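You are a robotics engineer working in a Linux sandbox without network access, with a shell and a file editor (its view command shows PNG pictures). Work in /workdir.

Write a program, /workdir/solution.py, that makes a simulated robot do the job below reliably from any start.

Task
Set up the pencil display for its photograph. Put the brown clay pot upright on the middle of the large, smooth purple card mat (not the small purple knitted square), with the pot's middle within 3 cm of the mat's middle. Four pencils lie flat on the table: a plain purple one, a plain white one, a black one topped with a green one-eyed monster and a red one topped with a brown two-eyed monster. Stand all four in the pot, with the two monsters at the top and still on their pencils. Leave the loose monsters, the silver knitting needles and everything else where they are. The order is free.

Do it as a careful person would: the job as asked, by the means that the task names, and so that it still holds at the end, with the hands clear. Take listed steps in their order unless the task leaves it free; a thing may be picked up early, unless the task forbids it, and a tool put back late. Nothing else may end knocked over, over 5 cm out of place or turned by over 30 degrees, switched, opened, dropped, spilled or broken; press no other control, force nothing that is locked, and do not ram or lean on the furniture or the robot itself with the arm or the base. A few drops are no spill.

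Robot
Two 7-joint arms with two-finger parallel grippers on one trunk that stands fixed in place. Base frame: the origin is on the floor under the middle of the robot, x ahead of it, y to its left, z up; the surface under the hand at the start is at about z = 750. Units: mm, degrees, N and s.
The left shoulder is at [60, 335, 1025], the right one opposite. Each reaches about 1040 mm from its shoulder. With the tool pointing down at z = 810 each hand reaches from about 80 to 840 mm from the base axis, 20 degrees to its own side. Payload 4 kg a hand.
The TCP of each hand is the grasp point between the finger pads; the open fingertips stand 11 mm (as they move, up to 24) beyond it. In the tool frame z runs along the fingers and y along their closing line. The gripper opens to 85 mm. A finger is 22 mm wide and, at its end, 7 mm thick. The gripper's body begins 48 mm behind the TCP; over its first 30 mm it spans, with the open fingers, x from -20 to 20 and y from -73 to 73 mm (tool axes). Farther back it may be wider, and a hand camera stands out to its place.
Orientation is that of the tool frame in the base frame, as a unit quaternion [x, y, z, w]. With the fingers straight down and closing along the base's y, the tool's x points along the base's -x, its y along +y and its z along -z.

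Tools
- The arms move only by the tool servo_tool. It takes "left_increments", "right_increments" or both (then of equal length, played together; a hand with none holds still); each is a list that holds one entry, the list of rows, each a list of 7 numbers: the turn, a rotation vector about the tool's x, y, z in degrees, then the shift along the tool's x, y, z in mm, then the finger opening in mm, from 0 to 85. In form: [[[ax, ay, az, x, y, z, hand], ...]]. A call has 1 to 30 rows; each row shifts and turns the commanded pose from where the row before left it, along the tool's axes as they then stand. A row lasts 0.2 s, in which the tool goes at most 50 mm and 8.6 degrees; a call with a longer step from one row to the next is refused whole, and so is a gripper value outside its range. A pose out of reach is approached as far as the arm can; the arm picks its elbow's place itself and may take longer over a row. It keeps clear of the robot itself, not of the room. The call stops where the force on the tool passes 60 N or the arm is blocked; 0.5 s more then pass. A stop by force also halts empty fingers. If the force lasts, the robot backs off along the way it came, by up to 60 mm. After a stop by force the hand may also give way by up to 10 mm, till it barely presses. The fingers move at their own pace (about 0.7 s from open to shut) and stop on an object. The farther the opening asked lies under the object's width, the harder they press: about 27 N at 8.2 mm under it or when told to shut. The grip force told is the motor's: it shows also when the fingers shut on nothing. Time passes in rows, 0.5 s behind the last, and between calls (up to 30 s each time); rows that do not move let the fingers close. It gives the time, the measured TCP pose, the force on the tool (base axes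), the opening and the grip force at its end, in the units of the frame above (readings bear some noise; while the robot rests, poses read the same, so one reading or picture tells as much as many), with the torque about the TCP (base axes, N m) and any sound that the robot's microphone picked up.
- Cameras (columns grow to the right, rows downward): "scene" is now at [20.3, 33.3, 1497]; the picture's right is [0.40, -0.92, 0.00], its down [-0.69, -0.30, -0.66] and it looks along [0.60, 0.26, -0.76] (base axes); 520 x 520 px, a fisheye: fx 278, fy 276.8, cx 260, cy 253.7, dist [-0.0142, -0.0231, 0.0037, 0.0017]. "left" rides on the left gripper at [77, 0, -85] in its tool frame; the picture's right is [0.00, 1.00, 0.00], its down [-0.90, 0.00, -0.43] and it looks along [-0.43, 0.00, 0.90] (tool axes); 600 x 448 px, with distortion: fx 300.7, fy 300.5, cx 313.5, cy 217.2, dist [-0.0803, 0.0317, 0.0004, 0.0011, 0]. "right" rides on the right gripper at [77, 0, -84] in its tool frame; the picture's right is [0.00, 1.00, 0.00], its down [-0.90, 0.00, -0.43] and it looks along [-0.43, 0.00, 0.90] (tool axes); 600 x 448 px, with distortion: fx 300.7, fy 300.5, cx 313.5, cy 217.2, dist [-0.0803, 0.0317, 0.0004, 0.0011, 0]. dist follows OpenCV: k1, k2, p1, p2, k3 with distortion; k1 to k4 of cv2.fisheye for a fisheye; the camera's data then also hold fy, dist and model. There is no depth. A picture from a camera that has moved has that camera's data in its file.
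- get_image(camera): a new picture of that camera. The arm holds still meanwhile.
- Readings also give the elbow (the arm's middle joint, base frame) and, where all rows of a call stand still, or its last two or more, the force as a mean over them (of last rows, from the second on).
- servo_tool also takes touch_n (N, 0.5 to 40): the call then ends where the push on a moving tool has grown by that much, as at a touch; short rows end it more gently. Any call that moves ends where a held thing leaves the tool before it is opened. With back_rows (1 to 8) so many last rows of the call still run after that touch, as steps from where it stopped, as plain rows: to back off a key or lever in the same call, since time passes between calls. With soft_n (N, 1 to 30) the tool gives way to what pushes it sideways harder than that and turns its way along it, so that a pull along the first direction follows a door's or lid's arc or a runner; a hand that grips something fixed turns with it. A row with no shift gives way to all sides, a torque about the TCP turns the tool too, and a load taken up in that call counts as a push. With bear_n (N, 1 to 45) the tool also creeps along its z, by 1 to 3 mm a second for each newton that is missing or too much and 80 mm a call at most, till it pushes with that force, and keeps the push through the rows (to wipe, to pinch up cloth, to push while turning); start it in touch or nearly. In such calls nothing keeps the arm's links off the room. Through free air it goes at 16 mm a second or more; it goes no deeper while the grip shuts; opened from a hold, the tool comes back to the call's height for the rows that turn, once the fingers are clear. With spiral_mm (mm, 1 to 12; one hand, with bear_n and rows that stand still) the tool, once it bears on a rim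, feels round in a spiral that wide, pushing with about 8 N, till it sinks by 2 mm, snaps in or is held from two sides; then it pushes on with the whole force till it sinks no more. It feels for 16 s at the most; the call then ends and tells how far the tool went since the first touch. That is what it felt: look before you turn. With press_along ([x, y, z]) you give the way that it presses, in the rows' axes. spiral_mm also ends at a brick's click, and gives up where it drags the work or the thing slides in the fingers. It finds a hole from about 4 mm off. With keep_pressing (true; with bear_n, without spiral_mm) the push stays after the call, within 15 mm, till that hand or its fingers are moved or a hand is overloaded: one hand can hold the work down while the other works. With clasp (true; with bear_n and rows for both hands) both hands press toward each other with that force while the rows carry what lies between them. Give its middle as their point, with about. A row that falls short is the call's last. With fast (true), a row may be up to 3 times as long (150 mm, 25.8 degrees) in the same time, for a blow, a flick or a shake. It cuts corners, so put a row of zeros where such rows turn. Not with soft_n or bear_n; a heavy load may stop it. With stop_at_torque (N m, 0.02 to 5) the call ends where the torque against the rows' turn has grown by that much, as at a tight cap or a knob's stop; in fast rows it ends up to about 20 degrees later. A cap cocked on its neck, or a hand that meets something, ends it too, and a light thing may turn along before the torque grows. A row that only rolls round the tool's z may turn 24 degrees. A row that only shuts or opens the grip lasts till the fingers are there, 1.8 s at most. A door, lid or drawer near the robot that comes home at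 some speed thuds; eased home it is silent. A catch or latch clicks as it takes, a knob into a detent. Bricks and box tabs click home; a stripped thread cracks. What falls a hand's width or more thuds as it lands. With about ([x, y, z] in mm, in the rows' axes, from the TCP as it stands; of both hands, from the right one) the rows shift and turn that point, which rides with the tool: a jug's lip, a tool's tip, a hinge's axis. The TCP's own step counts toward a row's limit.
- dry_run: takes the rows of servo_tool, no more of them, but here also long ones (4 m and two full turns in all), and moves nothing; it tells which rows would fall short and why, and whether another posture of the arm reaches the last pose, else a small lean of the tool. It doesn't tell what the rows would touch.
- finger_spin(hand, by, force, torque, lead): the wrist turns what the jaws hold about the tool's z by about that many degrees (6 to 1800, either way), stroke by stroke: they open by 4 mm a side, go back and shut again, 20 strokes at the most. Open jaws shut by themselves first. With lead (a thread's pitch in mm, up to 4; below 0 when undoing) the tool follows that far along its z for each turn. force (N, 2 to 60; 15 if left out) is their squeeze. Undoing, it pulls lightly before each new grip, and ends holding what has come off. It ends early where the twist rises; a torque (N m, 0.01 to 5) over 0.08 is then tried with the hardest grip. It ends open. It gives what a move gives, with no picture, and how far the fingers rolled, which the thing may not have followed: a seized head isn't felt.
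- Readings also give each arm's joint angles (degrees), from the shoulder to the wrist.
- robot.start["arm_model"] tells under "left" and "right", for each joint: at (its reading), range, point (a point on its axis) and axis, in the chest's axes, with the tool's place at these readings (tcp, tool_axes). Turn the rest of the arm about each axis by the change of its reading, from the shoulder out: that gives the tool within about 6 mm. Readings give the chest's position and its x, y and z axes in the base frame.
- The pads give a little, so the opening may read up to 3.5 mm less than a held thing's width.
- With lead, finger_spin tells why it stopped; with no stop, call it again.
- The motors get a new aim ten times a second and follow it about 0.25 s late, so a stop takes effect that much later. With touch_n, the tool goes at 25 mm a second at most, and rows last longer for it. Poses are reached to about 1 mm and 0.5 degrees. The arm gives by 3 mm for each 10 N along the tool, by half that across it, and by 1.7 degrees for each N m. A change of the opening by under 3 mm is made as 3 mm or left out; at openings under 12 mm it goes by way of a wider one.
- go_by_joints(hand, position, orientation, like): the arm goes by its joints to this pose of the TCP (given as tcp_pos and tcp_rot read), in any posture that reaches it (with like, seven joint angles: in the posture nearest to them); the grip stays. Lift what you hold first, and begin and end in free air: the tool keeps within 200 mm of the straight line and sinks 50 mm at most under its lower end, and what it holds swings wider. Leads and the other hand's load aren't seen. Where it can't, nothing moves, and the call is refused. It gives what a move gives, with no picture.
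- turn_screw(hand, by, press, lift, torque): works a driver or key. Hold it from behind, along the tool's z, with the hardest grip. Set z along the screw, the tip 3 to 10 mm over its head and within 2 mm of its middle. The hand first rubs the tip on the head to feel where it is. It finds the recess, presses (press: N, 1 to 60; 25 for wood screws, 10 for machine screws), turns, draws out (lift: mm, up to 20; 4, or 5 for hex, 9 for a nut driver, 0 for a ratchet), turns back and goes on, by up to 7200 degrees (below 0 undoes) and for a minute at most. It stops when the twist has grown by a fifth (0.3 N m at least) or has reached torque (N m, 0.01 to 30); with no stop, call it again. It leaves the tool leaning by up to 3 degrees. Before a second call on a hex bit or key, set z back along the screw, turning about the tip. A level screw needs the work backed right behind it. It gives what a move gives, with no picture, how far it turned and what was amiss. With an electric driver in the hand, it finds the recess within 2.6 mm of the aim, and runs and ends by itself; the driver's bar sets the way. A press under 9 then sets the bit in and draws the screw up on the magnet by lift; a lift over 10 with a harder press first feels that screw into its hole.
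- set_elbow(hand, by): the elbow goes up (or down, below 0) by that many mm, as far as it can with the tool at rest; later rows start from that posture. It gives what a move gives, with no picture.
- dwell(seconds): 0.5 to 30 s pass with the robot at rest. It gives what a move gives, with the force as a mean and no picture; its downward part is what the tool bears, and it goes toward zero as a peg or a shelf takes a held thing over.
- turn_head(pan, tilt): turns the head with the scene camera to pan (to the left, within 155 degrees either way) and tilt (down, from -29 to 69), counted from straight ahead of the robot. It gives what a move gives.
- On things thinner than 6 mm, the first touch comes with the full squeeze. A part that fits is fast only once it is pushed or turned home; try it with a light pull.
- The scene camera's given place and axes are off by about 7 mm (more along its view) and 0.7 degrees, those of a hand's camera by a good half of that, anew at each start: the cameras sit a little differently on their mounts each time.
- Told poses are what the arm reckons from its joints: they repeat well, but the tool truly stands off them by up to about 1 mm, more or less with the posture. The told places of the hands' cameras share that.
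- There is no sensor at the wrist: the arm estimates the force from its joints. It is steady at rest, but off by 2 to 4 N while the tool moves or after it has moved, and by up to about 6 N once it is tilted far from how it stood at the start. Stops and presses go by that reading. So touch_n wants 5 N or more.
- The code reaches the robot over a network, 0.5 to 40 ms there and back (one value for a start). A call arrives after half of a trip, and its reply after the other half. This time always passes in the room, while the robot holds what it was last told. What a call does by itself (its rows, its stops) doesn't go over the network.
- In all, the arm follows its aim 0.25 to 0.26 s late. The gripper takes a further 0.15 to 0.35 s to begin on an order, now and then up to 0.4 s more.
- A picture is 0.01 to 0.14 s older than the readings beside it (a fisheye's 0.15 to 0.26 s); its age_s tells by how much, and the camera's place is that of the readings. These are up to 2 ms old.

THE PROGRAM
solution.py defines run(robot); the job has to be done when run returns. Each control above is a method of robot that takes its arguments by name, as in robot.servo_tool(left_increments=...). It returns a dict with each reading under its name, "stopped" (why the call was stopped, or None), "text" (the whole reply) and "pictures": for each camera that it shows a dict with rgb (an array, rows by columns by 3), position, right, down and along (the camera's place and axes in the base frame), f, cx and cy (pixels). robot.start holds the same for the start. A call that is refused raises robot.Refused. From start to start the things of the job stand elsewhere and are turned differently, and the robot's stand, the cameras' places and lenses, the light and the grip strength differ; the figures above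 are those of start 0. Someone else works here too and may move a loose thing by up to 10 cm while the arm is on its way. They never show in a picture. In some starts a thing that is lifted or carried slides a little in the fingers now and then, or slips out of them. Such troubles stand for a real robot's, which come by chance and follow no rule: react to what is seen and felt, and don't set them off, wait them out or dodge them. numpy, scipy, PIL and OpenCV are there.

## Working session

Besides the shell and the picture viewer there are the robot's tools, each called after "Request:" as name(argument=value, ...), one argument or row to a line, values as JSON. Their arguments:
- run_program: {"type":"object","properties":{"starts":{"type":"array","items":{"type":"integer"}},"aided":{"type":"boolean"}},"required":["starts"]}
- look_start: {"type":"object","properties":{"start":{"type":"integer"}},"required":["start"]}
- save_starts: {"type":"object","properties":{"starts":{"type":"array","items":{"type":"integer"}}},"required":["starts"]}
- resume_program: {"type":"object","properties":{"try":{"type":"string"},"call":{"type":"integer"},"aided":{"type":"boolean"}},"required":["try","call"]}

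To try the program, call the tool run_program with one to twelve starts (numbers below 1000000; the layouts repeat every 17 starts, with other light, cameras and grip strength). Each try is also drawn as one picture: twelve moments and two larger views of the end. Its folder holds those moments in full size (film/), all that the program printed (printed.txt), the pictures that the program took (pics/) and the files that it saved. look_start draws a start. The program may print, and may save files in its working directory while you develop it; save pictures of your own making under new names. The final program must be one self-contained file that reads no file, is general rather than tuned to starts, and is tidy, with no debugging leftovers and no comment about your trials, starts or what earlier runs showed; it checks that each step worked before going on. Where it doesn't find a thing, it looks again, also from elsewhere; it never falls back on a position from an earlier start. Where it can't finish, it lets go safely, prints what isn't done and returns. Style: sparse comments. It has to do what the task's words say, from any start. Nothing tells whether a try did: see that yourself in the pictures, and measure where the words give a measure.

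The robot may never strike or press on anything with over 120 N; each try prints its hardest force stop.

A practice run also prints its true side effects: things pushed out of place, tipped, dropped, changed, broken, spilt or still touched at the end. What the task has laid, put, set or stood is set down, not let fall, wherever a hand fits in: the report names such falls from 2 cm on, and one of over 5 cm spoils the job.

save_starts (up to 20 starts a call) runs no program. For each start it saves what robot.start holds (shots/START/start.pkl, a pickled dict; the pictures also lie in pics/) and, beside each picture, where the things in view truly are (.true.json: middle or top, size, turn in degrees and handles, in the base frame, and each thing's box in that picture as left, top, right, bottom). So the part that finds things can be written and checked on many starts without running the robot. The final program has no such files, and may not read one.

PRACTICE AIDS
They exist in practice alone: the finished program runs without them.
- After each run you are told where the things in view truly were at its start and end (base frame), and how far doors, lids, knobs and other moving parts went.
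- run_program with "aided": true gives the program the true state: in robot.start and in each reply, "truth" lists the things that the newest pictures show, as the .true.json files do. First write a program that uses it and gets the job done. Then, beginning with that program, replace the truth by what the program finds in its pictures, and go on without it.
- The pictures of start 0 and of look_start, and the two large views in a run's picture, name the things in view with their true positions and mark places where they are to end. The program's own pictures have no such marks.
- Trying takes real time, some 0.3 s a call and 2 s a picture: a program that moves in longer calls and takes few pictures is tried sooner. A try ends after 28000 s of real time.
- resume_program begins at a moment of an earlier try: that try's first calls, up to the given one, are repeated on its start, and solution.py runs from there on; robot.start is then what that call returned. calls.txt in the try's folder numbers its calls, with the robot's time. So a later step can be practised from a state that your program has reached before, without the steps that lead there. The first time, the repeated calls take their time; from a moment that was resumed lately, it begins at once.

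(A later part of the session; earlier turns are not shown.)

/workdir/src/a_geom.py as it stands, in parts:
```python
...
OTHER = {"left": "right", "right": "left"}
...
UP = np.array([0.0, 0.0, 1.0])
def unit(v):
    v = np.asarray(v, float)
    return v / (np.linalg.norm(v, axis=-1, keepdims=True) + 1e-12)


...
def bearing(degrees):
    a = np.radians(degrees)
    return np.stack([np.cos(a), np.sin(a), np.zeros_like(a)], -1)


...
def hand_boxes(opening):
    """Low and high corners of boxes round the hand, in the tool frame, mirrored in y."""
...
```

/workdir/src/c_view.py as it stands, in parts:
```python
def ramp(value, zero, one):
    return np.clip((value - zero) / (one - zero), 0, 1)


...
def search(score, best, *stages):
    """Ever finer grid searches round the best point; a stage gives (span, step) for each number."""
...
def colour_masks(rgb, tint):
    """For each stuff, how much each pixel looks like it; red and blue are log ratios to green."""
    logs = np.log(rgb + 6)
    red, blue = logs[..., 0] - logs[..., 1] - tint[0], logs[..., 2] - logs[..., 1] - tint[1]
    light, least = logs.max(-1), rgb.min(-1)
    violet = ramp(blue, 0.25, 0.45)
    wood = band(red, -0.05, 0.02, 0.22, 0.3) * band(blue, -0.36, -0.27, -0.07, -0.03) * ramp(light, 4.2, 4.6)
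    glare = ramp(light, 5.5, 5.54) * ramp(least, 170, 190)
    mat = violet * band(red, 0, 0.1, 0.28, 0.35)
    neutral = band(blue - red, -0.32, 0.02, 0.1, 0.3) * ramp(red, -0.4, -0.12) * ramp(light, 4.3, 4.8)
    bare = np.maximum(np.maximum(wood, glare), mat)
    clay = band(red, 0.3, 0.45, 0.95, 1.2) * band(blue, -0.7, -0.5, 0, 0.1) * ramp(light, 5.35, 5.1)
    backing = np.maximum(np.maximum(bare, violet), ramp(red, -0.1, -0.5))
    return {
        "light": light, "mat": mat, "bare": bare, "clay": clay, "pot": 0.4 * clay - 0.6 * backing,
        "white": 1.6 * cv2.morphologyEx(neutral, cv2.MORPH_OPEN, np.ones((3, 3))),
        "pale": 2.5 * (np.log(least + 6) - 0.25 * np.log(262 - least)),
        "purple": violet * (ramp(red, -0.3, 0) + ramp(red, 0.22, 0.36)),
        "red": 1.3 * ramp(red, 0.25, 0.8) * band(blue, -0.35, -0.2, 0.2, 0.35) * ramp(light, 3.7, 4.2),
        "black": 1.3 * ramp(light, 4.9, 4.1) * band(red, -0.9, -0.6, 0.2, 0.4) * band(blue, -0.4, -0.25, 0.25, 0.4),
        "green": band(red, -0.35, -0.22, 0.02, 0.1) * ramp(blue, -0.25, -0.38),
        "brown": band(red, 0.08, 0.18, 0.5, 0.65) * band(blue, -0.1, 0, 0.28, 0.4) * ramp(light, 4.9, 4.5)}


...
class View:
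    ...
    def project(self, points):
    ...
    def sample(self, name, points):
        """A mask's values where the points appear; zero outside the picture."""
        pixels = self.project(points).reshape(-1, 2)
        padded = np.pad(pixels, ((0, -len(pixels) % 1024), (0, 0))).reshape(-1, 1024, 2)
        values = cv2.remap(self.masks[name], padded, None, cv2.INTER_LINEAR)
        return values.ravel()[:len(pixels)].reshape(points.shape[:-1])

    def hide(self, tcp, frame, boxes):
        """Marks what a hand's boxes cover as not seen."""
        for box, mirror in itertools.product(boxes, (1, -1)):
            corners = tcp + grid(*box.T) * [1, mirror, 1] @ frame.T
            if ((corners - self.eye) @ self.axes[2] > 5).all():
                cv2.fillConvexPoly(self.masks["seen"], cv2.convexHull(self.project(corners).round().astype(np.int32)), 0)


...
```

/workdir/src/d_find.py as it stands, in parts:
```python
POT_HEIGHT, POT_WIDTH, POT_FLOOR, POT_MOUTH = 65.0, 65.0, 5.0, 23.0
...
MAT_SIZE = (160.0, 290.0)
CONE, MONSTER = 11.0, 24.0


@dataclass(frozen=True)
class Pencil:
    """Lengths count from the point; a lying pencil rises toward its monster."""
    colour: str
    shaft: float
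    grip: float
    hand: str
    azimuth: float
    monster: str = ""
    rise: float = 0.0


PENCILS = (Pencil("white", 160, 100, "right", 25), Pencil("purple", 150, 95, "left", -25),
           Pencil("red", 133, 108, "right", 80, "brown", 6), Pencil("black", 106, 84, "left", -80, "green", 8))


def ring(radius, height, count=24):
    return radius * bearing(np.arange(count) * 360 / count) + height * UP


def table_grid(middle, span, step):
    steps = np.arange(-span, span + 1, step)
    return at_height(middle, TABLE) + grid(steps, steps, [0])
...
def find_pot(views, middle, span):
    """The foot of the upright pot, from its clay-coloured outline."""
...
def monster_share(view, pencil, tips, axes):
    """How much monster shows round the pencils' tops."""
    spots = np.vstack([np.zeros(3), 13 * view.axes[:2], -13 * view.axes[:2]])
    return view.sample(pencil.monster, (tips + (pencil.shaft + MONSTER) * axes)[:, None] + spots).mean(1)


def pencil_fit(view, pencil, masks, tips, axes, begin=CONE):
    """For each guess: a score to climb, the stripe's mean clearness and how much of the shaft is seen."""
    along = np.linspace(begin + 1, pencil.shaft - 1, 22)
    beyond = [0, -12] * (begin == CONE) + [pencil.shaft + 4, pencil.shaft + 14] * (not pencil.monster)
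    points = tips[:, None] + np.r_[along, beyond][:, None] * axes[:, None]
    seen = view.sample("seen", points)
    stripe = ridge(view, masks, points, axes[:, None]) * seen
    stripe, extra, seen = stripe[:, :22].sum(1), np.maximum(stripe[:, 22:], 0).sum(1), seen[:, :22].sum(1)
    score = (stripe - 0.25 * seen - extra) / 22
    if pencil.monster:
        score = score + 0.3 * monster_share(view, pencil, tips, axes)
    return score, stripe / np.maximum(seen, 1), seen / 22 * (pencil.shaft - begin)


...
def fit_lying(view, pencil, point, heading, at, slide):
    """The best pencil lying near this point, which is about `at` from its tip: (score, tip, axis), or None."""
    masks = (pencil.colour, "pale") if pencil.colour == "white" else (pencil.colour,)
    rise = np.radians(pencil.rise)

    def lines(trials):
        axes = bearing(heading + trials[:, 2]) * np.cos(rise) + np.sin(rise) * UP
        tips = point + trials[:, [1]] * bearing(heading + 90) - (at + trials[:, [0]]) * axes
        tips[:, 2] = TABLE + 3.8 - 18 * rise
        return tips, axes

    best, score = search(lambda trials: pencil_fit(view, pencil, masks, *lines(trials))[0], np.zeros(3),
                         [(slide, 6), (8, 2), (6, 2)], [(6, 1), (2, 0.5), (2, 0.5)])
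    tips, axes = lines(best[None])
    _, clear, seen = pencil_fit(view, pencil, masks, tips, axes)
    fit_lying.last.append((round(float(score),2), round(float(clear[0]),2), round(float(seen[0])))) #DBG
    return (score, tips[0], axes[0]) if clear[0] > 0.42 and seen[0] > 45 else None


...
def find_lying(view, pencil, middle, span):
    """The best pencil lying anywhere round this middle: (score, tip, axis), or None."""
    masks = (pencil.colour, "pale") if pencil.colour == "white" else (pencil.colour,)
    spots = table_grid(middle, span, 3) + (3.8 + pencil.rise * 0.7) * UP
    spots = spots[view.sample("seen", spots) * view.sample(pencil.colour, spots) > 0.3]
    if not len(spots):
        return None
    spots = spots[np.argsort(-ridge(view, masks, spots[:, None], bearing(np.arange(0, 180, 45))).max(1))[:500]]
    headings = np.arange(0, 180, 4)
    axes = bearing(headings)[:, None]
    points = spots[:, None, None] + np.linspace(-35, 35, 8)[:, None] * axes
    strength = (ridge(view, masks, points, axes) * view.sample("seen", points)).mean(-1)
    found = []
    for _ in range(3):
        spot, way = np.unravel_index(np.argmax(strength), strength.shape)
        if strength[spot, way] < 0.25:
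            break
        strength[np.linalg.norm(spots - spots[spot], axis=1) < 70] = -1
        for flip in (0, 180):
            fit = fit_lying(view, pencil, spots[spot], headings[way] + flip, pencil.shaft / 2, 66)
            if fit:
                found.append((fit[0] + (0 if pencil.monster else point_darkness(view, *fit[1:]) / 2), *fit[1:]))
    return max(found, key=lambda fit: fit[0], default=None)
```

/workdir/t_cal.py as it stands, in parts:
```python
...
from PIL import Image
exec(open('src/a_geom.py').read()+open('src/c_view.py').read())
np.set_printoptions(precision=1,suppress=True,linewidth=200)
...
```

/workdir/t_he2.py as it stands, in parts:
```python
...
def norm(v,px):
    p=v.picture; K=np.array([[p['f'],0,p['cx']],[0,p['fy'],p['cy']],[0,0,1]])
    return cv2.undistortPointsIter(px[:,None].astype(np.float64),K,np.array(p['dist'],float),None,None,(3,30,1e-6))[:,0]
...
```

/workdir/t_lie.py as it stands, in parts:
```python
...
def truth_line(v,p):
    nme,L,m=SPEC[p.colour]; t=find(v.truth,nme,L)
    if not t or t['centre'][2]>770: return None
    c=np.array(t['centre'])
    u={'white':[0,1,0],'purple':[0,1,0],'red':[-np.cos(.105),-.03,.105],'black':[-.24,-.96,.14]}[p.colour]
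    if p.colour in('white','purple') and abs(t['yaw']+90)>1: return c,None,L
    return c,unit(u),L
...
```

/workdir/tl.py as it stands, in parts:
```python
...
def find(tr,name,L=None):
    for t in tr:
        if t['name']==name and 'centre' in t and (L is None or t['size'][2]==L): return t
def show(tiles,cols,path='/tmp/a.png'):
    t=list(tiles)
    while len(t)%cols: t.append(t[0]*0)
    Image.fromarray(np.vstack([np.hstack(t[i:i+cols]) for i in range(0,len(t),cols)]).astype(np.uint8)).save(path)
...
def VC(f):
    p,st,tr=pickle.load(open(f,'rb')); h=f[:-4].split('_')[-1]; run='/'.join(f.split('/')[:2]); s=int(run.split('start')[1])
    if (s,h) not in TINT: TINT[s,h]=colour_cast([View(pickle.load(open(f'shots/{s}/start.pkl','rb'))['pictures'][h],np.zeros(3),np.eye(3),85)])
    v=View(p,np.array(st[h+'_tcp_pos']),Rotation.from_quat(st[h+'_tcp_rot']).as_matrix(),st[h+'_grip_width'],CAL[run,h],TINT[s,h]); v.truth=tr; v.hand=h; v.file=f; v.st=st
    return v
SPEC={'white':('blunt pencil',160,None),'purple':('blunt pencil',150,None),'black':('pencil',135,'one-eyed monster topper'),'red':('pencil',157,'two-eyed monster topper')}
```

View /tmp/a.png

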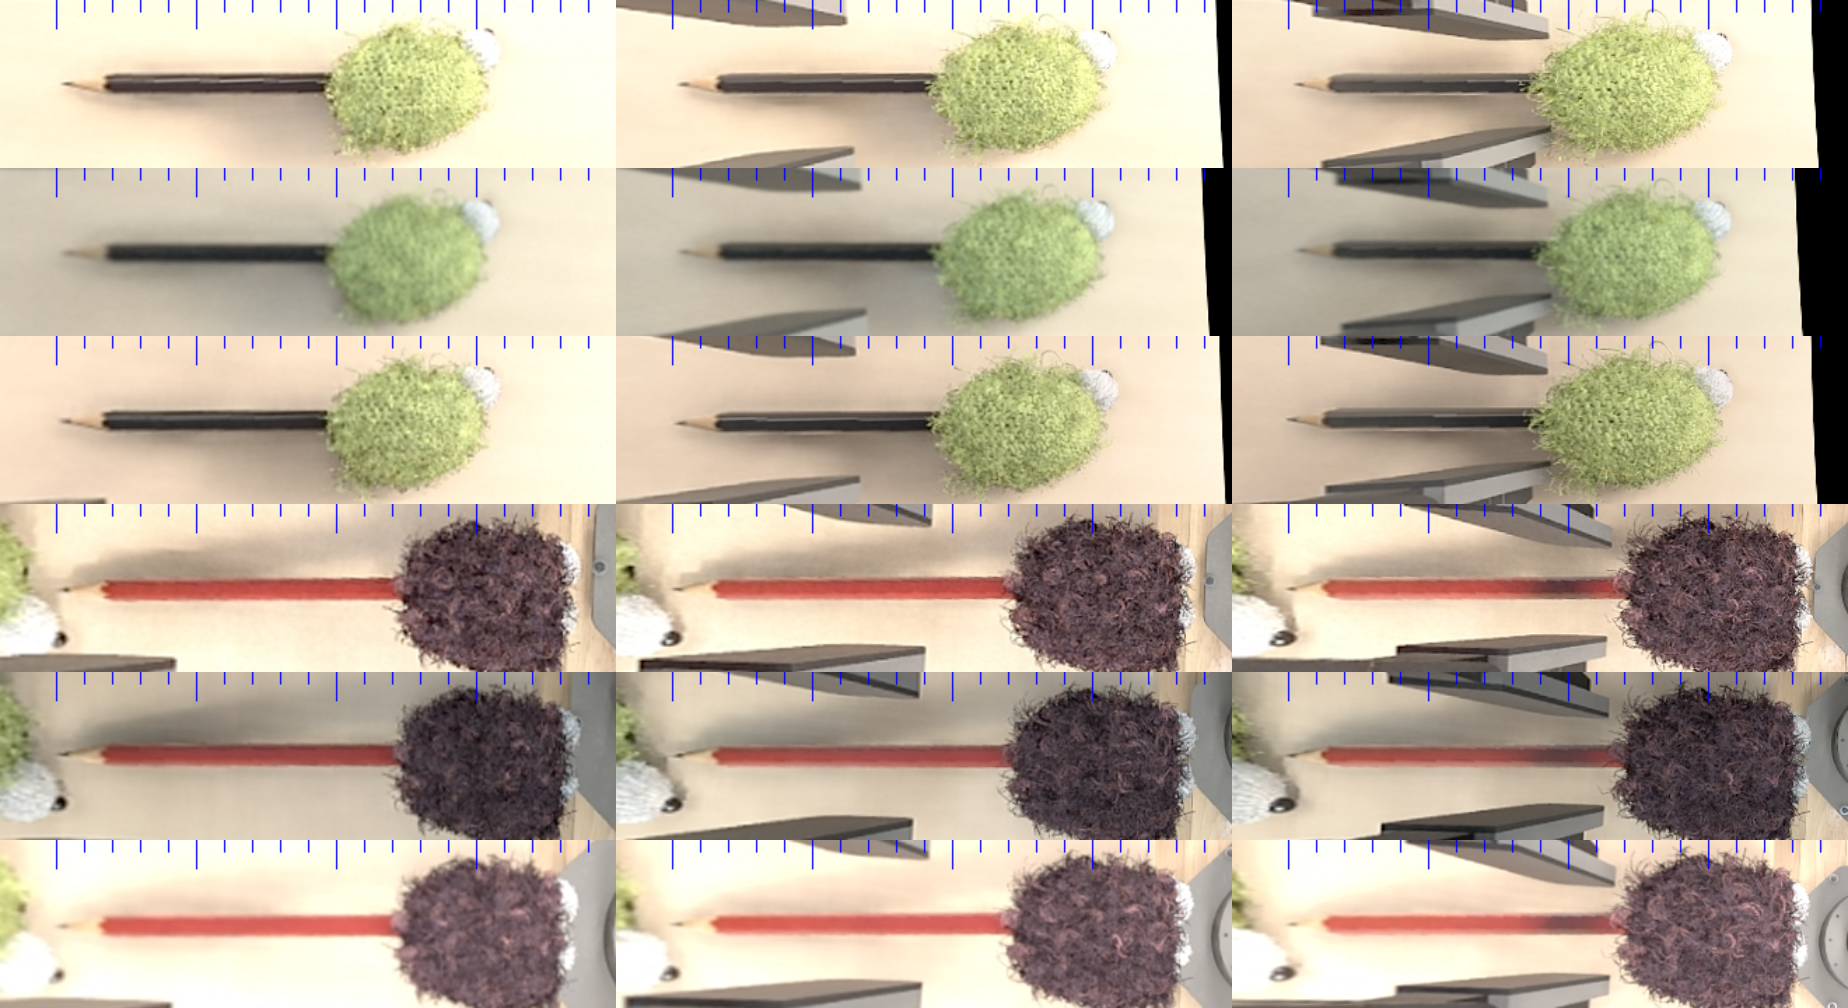

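```bash
cd /workdir && python - <<'E'
s=open('src/c_view.py').read()
s=s.replace('''        "white": 1.6 * cv2.morphologyEx(neutral, cv2.MORPH_OPEN, np.ones((3, 3))),
''','''        "white": 1.5 * neutral, "cool": 5 * neutral,
''').replace('''ramp(light, 4.3, 4.8)
''','''ramp(light, 4.3, 4.8)
    neutral = cv2.morphologyEx(neutral, cv2.MORPH_OPEN, np.ones((3, 3)))
''')
open('src/c_view.py','w').write(s)
s=open('src/d_find.py').read()
s=s.replace("CONE, MONSTER = 11.0, 24.0","MONSTER = 29.0")
a=s.index('@dataclass'); b=s.index('def ring')
s=s[:a]+'''@dataclass(frozen=True)
class Pencil:
    """Lengths count from the point; a lying pencil rises toward its monster."""
    colour: str
    cone: float
    shaft: float
    grip: float
    hand: str
    azimuth: float
    monster: str = ""
    rise: float = 0.0

    @property
    def lying_masks(self):
        return ("cool", "pale") if self.colour == "white" else (self.colour,)


PENCILS = (Pencil("white", 11, 160, 100, "right", 25), Pencil("purple", 11, 150, 95, "left", -25),
           Pencil("red", 15, 119, 104, "right", 80, "brown", 6), Pencil("black", 15, 94, 80, "left", -80, "green", 8))


'''+s[b:]
s=s.replace('''    masks = (pencil.colour, "pale") if pencil.colour == "white" else (pencil.colour,)
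    rise''','''    masks, rise''').replace("masks, rise = np.radians(pencil.rise)","masks, rise = pencil.lying_masks, np.radians(pencil.rise)")
s=s.replace('''    masks = (pencil.colour, "pale") if pencil.colour == "white" else (pencil.colour,)
''','''    masks = pencil.lying_masks
''')
s=s.replace('''begin=CONE):''','''begin=0):''').replace("np.linspace(begin + 1, pencil.shaft - 1, 22)","np.linspace(max(begin, pencil.cone) + 1, pencil.shaft - 1, 22)")
s=s.replace("[0, -12] * (begin == CONE)","[pencil.cone - 5, -6] * (not begin)").replace("seen / 22 * (pencil.shaft - begin)","seen / 22")
s=s.replace('''    return (score, tips[0], axes[0]) if clear[0] > 0.42 and seen[0] > 45 else None''','''    topped = not pencil.monster or monster_share(view, pencil, tips, axes)[0] > 0.3
    return (score, tips[0], axes[0]) if clear[0] > 0.42 and seen[0] > 0.4 and topped else None''').replace("round(float(seen[0]))","round(float(seen[0]),2)")
s=s.replace('''view.sample(pencil.colour, spots) > 0.3]''','''view.sample(pencil.colour, spots) * (spots[:, 0] > NEAR_EDGE) > 0.3]''').replace("MONSTER = 29.0","MONSTER = 29.0\nNEAR_EDGE = 220.0")
s+='''

def find_held(view, pencil, tcp, frame, known):
    """Tip and axis, in the tool frame, of the pencil between the pads, or None; known is how it was last."""
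    pinch = known[0] - known[1] * known[0][0] / known[1][0]
    pinch[2] = np.clip(pinch[2], 8, 22)
    reach = (pinch - known[0]) @ known[1]

    def lines(trials):
        axes = Rotation.from_rotvec(trials[:, [0]] * [0, 1, 0], degrees=True).apply(known[1])
        return pinch + trials[:, [1]] * np.cross(axes, [0, 1, 0]) - (reach + trials[:, [2]]) * axes, axes

    def fit(trials):
        tips, axes = lines(trials)
        return pencil_fit(view, pencil, (pencil.colour,), tcp + tips @ frame.T, axes @ frame.T)

    best, score = search(lambda trials: fit(trials)[0] - np.abs(trials) @ [3e-4, 2e-3, 1e-3], np.zeros(3),
                     [(100, 2), (10, 2.5), (70, 10)], [(2, 0.5), (2.5, 0.5), (10, 2)])
    _, clear, seen = fit(best[None])
    find_held.last = (best, round(float(score), 2), round(float(clear[0]), 2), round(float(seen[0]), 2)) #DBG
    return tuple(v[0] for v in lines(best[None])) if clear[0] > 0.35 and seen[0] > 0.2 else None


def find_standing(views, pencil, pot):
    """Tip and axis of the pencil if it stands in the pot, or None."""
    def lines(trials):
        feet, mouths = (pot + np.c_[trials[:, i:i + 2], np.full(len(trials), height)]
                        for i, height in ((0, POT_FLOOR), (2, POT_HEIGHT)))
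        axes = unit(mouths - feet)
        return feet + trials[:, [4]] * axes, axes

    def fit(trials):
        return np.array([pencil_fit(view, pencil, (pencil.colour,), *lines(trials), begin=72) for view in views])

    def score(trials):
        inside = np.maximum(np.hypot(*trials[:, :2].T), np.hypot(*trials[:, 2:4].T)) < POT_MOUTH
        scores = np.full(len(trials), -9.0)
        if inside.any():
            scores[inside] = fit(trials[inside])[:, 0].mean(0) - 3e-3 * np.abs(trials[inside, 4])
        return scores

    best, s = search(score, np.zeros(5), [(20, 5)] * 2 + [(21, 3)] * 2 + [(0, 1)],
                     [(3, 1.5)] * 2 + [(2, 1)] * 2 + [(12, 4)])
    tips, axes = lines(best[None])
    clear = fit(best[None])[:, 1, 0]
    share = np.array([monster_share(view, pencil, tips, axes)[0] if pencil.monster else 0 for view in views])
    find_standing.last = (best, round(float(s), 2), (clear * 100).round(), (share * 100).round()) #DBG
    return (tips[0], axes[0]) if clear.max() > 0.4 or share.min() > 0.5 else None
'''
open('src/d_find.py','w').write(s)
s=open('t_lie.py').read()
s=s.replace("'red':[-np.cos(.105),-.03,.105],'black':[-.24,-.96,.14]","'red':bearing(178.1)+.105*UP,'black':bearing(-96.8)+.14*UP")
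open('t_lie.py','w').write(s)
E
python t_lie.py 2>&1 | tail -50
cat > t_held.py <<'E'
from tl import *
from collections import defaultdict
R=defaultdict(list); T=[]; t0=time.time(); n=0
for f in sorted(glob.glob('runs/007_start*/*over_*t.pkl')):
    tag=f.split('/')[-1].split('_')[1]
    if 'pot' in tag: continue
    v=VC(f); p=[p for p in PENCILS if tag.startswith(p.colour)][0]; h=OTHER[v.hand]
    tcp=np.array(v.st[h+'_tcp_pos']); fr=Rotation.from_quat(v.st[h+'_tcp_rot']).as_matrix(); v.hide(tcp,fr,hand_boxes(8))
    r=np.radians(p.rise); ax=np.array([np.cos(r),0,-np.sin(r)]); known=(np.array([0,0,20-p.grip*np.sin(r)*.9])-p.grip*ax,ax); n+=1
    g=find_held(v,p,tcp,fr,known); nme,L,m=SPEC[p.colour]; t=find(v.truth,nme,L)
    if g is None: print('miss',f,find_held.last,t and t['centre']); continue
    d=(np.array(t['centre'])-tcp)@fr-(g[0]+g[1]*L/2); tilt=np.degrees(np.arccos((fr@g[1])[2]))
    R[p.colour].append([*d,tilt-t['tilt'],*find_held.last[0],*np.array(find_held.last[1:])*100])
    if np.linalg.norm(d)>5 or abs(find_held.last[0][0])>10: print(f,d,tilt,t['tilt'],find_held.last)
print((time.time()-t0)/n)
for k,a in sorted(R.items()): a=np.array(a); print(k,len(a),np.median(a,0),a.min(0),a.max(0),sep='\n  ')
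t0=time.time(); R=defaultdict(list)
for run in sorted(glob.glob('runs/007_start*')):
  for c in('white','purple','red','black'):
    fs=sorted(glob.glob(run+f'/*{c}after*'))
    if len(fs)!=2: continue
    vs=[VC(f) for f in fs]; tp=np.array(find(vs[0].truth,'clay pot')['centre']); pot=find_pot(vs,tp,150)
    if pot is None: print('no pot',run,c); continue
    R['pot'].append([*(pot-tp)[:2],find_pot.score*100])
    for p in PENCILS:
        g=find_standing(vs,p,pot); nme,L,m=SPEC[p.colour]; t=find(vs[0].truth+vs[1].truth,nme,L); up=t and t['centre'][2]>790
        if (g is not None)!=bool(up): print('WRONG',run,c,p.colour,find_standing.last,t and t['centre'])
        elif up:
            d=np.array(t['centre'])-(g[0]+g[1]*L/2); R[p.colour].append([*d,np.degrees(np.arccos(g[1][2]))-t['tilt'],find_standing.last[1]*100,*sorted(find_standing.last[2]),*sorted(find_standing.last[3])])
        else: R[p.colour+' absent'].append([find_standing.last[1]*100,*sorted(find_standing.last[2]),*sorted(find_standing.last[3])])
print((time.time()-t0)/len(R['pot']))
for k,a in sorted(R.items()): a=np.array(a); print(k,len(a),np.median(a,0),a.min(0),a.max(0),sep='\n  ')
E
python t_held.py
```

```text
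false runs/007_start10/21_purpleapp_left.pkl white (np.float32(0.23367044), array([716.3, -15.1, 753.8]), array([0., 1., 0.])) [(0.22, 0.64, 0.55), (0.22, 0.64, 0.55)]
off runs/007_start11/14_whiteapp_right.pkl purple [-397.  -138.  -147.5    7.3] [(0.08, 0.47, 0.37), (0.08, 0.42, 0.45)]
false runs/007_start11/24_purpleapp_left.pkl white (np.float32(0.25544354), array([717.2, -16.8, 753.8]), array([-0.,  1.,  0.])) [(0.25, 0.8, 0.45), (0.25, 0.8, 0.45)]
false runs/007_start11/33_redpre_right.pkl white (np.float32(0.18408854), array([222.2, 225.7, 753.8]), array([-0., -1.,  0.])) [(0.19, 0.46, 1.0), (0.18, 0.46, 1.0), (0.08, 0.47, 0.36), (0.11, 0.67, 0.27)]
off runs/007_start12/04_potapp_left.pkl purple [-373.6 -157.7 -134.     8.8] [(0.08, 0.43, 0.45), (0.08, 0.43, 0.45)]
off runs/007_start12/05_potapp_left.pkl white [ 277.8 -396.    84.5   22.6] [(0.23, 0.56, 0.73), (0.23, 0.56, 0.73)]
off runs/007_start12/11_whiteapp_right.pkl purple [-378.9 -163.6   47.     8.7] [(0.09, 0.44, 0.46), (0.07, 0.43, 0.36)]
off runs/007_start12/12_whiteapp_right.pkl white [ -39.6    0.  -180.    45.9] [(0.43, 0.8, 0.77), (0.43, 0.8, 0.77)]
false runs/007_start12/21_purpleapp_left.pkl white (np.float32(0.15846945), array([720.4,  22.1, 753.8]), array([-0.,  1.,  0.])) [(0.14, 0.55, 0.47), (0.14, 0.55, 0.47)]
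off runs/007_start13/12_whiteapp_right.pkl white [-38.1   1.1 179.   50.9] [(0.47, 1.0, 0.64), (0.47, 1.0, 0.64)]
false runs/007_start13/21_purpleapp_left.pkl white (np.float32(0.1782928), array([717.1,  87.7, 753.8]), array([ 0., -1.,  0.])) [(0.11, 0.53, 0.47), (0.14, 0.65, 0.41), (0.0, 0.0, 0.0), (0.0, 0.0, 0.0)]
false runs/007_start3/24_purpleapp_left.pkl white (np.float32(0.5681818), array([228.9, 507.1, 753.8]), array([0.3, 1. , 0. ])) [(0.57, 0.91, 1.0), (0.57, 0.91, 1.0), (0.25, 0.71, 0.55), (0.25, 0.71, 0.55), (0.03, 0.29, 0.91), (0.04, 0.3, 0.86)]
false runs/007_start3/33_redpre_right.pkl white (np.float32(0.14297405), array([ 273.2, -199.3,  753.8]), array([-0., -1.,  0.])) [(-0.07, 0.18, 1.0), (-0.08, 0.17, 1.0), (0.14, 0.46, 0.73), (0.14, 0.46, 0.73), (0.07, 0.33, 0.96), (0.06, 0.31, 1.0)]
false runs/007_start3/34_redapp_right.pkl white (np.float32(0.2273543), array([ 224.1, -147.1,  753.8]), array([-0., -1.,  0.])) [(0.22, 0.69, 0.5), (0.23, 0.77, 0.45), (0.04, 0.35, 0.5), (0.03, 0.35, 0.41), (-0.07, 0.19, 1.0), (-0.07, 0.18, 1.0)]
false runs/007_start5/21_purpleapp_left.pkl white (np.float32(0.12026635), array([716.8,  70.5, 753.8]), array([-0., -1.,  0.])) [(0.12, 0.54, 0.41), (0.12, 0.54, 0.41)]
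false runs/007_start6/20_purplepre_left.pkl white (np.float32(0.18191388), array([716.6, 118.5, 753.8]), array([ 0., -1.,  0.])) [(0.13, 0.44, 0.73), (0.13, 0.43, 0.77)]
false runs/007_start6/21_purpleapp_left.pkl white (np.float32(0.3831437), array([719.7,  -4.5, 753.8]), array([-0.,  1.,  0.])) [(0.34, 0.86, 0.56), (0.36, 0.91, 0.55)]
off runs/007_start7/05_potapp_right.pkl white [ 211.  -276.2 -178.    21. ] [(0.22, 0.66, 0.55), (0.21, 0.67, 0.5)]
off runs/007_start8/12_whiteapp_right.pkl white [ -39.1    0.1 -180.    55.3] [(0.51, 0.99, 0.68), (0.51, 1.0, 0.68)]
false runs/007_start8/21_purpleapp_left.pkl white (np.float32(0.23708747), array([714.6,  12.9, 753.8]), array([0., 1., 0.])) [(0.19, 0.66, 0.46), (0.18, 0.66, 0.46), (0.1, 0.68, 0.23), (0.1, 0.68, 0.23)]
false runs/007_start9/21_purpleapp_left.pkl white (np.float32(0.24626353), array([718.3, -53.4, 753.8]), array([0., 1., 0.])) [(0.23, 0.67, 0.55), (0.22, 0.69, 0.51)]
0.0715722172375185
('black', 'app') 20 [-2.7  0.   0.3 88.8] [2.4 0.7 0.4 9. ] [-7.3 -1.3 -0.7 72.8] [ 2.4  1.6  0.8 99.8]
('black', 'other') 3 [-2.8  0.5 -1.2 75.4] [ 4.8  1.9  1.2 10.8] [-6.6 -0.9 -2.7 61.1] [ 3.9  3.2  0.3 87.2]
('black', 'other-bad') 3 [-9.1  1.1 -1.  60.2] [0.8 0.7 1.4 3.8] [-10.3   0.3  -2.7  55.8] [-8.4  2.1  0.8 65. ]
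('black', 'pre') 10 [  1.4   0.2   0.8 101.1] [0.5 0.9 0.6 3.8] [ 0.5 -0.9 -0.2 89.9] [  2.2   1.8   1.8 103.9]
('purple', 'app') 20 [-0.7  0.4 -0.4 84.8] [0.7 0.6 0.4 1.7] [-2.  -0.8 -1.  81.3] [ 1.   1.6  0.5 87.3]
('purple', 'other') 14 [ 2.  -0.   0.6 72.8] [ 1.6  1.1  0.5 10.7] [-2.2 -1.7  0.  55.7] [ 4.8  2.   2.  87.5]
('purple', 'other-bad') 10 [  4.9  -0.4 -71.8  56.3] [ 14.5   0.8 143.8  12.4] [ -31.8   -1.6 -180.    37.5] [ 27.8   1.  179.5  71.7]
('purple', 'pre') 10 [-0.2  0.8 -0.2 81.7] [0.7 0.8 0.2 3.4] [-1.3 -0.7 -0.5 75.5] [ 1.   1.8  0.  85.8]
('red', 'app') 20 [  2.3  -0.    0.1 101.3] [1.1 0.6 0.4 2.5] [ 0.4 -1.2 -0.6 97.1] [  4.3   1.2   0.9 104.1]
('red', 'other') 9 [ 4.9  0.1 -0.8 99.2] [3.  0.9 2.3 2.4] [-0.  -1.8 -7.1 95.8] [  7.6   1.1   0.4 105. ]
('red', 'other-bad') 6 [ 9.1 -0.8 -0.3 78.1] [ 3.7  1.7  3.8 19.9] [ 2.  -4.1 -8.6 51.5] [14.2  1.2  2.4 99. ]
('red', 'pre') 10 [  4.3   0.4   0.3 103.1] [1.  0.9 0.4 1. ] [  2.5  -0.8  -0.1 101.6] [  5.8   1.7   0.9 104.4]
('white', 'app') 17 [-1.3  0.9  0.  72.7] [0.7 0.5 0.3 8.7] [-3.1  0.2 -0.5 53.9] [-0.3  1.8  0.5 84.2]
('white', 'pre') 10 [-0.8  1.2  0.  74.7] [0.6 0.7 0.2 7.7] [-1.7  0.1 -0.5 53.7] [ 0.1  2.1  0.5 81.7]
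runs/007_start10/14_whiteover_left.pkl [ 7.9 -0.5 -0.4] 23.58184902086481 24 (array([ 0.5,  0.5, 18. ]), 0.45, 0.84, 0.82)
runs/007_start10/44_blackover_right.pkl [-6.  -1.   2.4] 24.28870967098371 24 (array([-0.5,  0. ,  0. ]), 0.81, 1.0, 0.68)
runs/007_start11/17_whiteover_left.pkl [4.5 1.  4.3] 23.44092593204354 24 (array([ 0.5, -4.5, 14. ]), 0.4, 0.77, 0.82)
runs/007_start11/37_redover_left.pkl [-5.5  1.2  4.1] 24.059670790852625 24 (array([ 0. , -1.5, -2. ]), 0.69, 0.82, 0.75)
runs/007_start12/44_blackover_right.pkl [-5.4 -0.8 -1.6] 48.98418888263251 50 (array([-31.,   3.,  -2.]), 0.74, 0.94, 0.67)
miss runs/007_start5/24_purpleover_right.pkl (array([-72.,   0.,  40.]), -0.06, 0.0, 0.0) [892.0, -67.0, 881.0]
runs/007_start6/24_purpleover_right.pkl [-5.7  0.4 -1.9] 23.722476013637465 24 (array([0. , 2.5, 0. ]), 0.39, 0.75, 0.81)
runs/007_start6/34_redover_left.pkl [-4.8  0.2  1.1] 30.96024210871726 32 (array([-10.5,  11. ,  -2. ]), 0.63, 0.71, 0.77)
runs/007_start6/44_blackover_right.pkl [-5.8  0.3  0.4] 23.118891722597002 23 (array([1.5, 0.5, 0. ]), 0.81, 1.0, 0.68)
runs/007_start7/24_purpleover_right.pkl [-4.8 -0.4 -3.6] 23.680417275908653 24 (array([0., 4., 0.]), 0.21, 0.52, 0.82)
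runs/007_start7/39_blackover_right.pkl [-4.9 -0.2 -1.2] 25.13970743450963 25 (array([-1.5,  3. ,  2. ]), 0.8, 1.0, 0.67)
runs/007_start9/24_purpleover_right.pkl [-5.1  0.7 -3.9] 22.832220421378985 23 (array([1., 2., 0.]), 0.55, 0.93, 0.81)
runs/007_start9/44_blackover_right.pkl [-5.4  0.6 -1.7] 23.86565978015604 24 (array([0., 3., 0.]), 0.81, 1.0, 0.69)
0.12857525776594114
black
  10
  [-4.7 -0.3  0.3  0.1  0.5  0.5  2.  81.  99.  68.5]
  [ -6.   -1.3  -2.7  -1.  -31.   -2.   -2.   74.   94.   67. ]
  [  2.1   0.6   2.4   0.4   2.5   3.   10.   83.  100.   77. ]
purple
  9
  [-2.4  0.1 -1.1 -0.3  0.   2.   4.  39.  75.  81. ]
  [-5.7 -1.6 -3.9 -1.1 -0.5 -7.   0.  19.  49.  78. ]
  [-0.3  0.7  2.2  0.5  2.   4.   6.  55.  94.  82. ]
red
  9
  [-3.5  0.2  0.2 -0.3  0.   1.   0.  82.  93.  77. ]
  [ -5.5  -0.8  -0.7  -1.  -10.5  -1.5  -2.   60.   65.   75. ]
  [-0.8  1.2  4.1  0.1  1.  11.   4.  83.  95.  77. ]
white
  10
  [ 1.9 -0.3  0.2 -0.1  0.  -0.2 12.  51.  91.  82. ]
  [-1.9 -1.  -1.6 -0.9 -0.5 -4.5  8.  40.  77.  77. ]
  [ 7.9  1.   4.3  0.2  1.   1.5 18.  55.  94.  82. ]
WRONG runs/007_start12 black black (array([-12.,  18.,   6.,  -5.,   0.]), -0.09, array([20., 13.], dtype=float32), array([0., 0.], dtype=float32)) [840.0, 2.0, 821.0]
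WRONG runs/007_start3 black purple (array([-18.5,   3. ,  16. ,   4. ,   0. ]), 0.05, array([38., 23.], dtype=float32), array([0, 0])) [909.0, -42.0, 822.0]
WRONG runs/007_start5 purple purple (array([20. ,  6.5,  2. , 17. ,  0. ]), -0.17, array([ 0., 15.], dtype=float32), array([0, 0])) [877.0, -58.0, 809.0]
WRONG runs/007_start5 red purple (array([-16.5,  15. ,   8. , -17. ,   0. ]), -0.23, array([0., 4.], dtype=float32), array([0, 0])) [884.0, -76.0, 799.0]
WRONG runs/007_start5 red black (array([ 6.5, -3. ,  3. , 17. ,  4. ]), 0.12, array([53., 24.], dtype=float32), array([0., 0.], dtype=float32)) [413.0, -14.0, 761.0]
WRONG runs/007_start8 purple black (array([ 10.,  20., -18., -12.,   0.]), -0.06, array([40., -1.], dtype=float32), array([0., 0.], dtype=float32)) [413.0, 36.0, 761.0]
WRONG runs/007_start8 red black (array([ 10.,  20., -17., -14.,   0.]), -0.04, array([ 2., 41.], dtype=float32), array([0., 0.], dtype=float32)) [413.0, 36.0, 761.0]
0.6476657023796668
black
  9
  [ -0.5   5.4  -4.4  -5.5 101.   95.   99.   98.  100. ]
  [-3.7  3.9 -5.6 -8.  81.  75.  80.  71.  99. ]
  [  2.5   7.1  -1.8  -5.  104.  100.  100.  100.  100. ]
black absent
  26
  [-10.5   3.   26.5   0.    0. ]
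  [-18.  -3.  14.   0.   0.]
  [-4. 10. 39.  0.  0.]
pot
  39
  [ 0.5 -0.5 61.9]
  [-2.5 -3.5 51.2]
  [ 4.   1.  73.9]
purple
  25
  [ 0.1  1.   1.2 -0.9 52.  61.  88.   0.   0. ]
  [-5.1 -2.3 -2.4 -2.   7.  11.  46.   0.   0. ]
  [ 5.   4.8  4.7  1.6 67.  89.  99.   0.   0. ]
purple absent
  11
  [-25.   0.   0.   0.   0.]
  [-25.   0.   0.   0.   0.]
  [-25.   0.   0.   0.   0.]
red
  18
  [  0.4   0.1   1.1  -1.  100.5  95.   99.  100.  100. ]
  [ -2.2  -4.3  -4.4  -3.   77.   61.   84.  100.  100. ]
  [  4.4   2.4   3.5   0.3 105.  100.  100.  100.  100. ]
red absent
  21
  [-22.   0.   4.   0.   0.]
  [-24.  -1.   2.   0.   0.]
  [-19.   2.  12.   0.  14.]
white
  39
  [ 1.3  1.6  1.6 -0.7 68.  92.  99.   0.   0. ]
  [-4.2 -3.5 -1.3 -6.6 17.  -0.  60.   0.   0. ]
  [ 33.2  31.2   6.9   1.2  75.   99.  100.    0.    0. ]
```

```bash
cd /workdir && cat > t1.py <<'E'
from tl import *
T=[]
for f in ['runs/007_start5/24_purpleover_right.pkl','runs/007_start7/24_purpleover_right.pkl']+glob.glob('runs/007_start3/*blackafter*')+glob.glob('runs/007_start5/*purpleafter*')+glob.glob('runs/007_start12/*blackafter*')[:1]+glob.glob('runs/007_start5/*redafter*')[:1]:
    v=VC(f); c=np.array(find(v.truth,'clay pot')['centre'])+80*UP; px=v.project(c).astype(int); sl=np.s_[max(0,px[1]-110):max(0,px[1]-110)+220,px[0]-110:px[0]+110]
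    T+=[cv2.resize(x[sl][::-1,::-1],None,fx=2.1,fy=2.1,interpolation=cv2.INTER_CUBIC) for x in(v.picture['rgb'],np.clip(np.dstack([v.masks['purple']/2,v.masks['black'],v.masks['white']/1.5])*255,0,255).astype(np.uint8))]
show(T,4)
E
python t1.py
```

```text
(no output)
```

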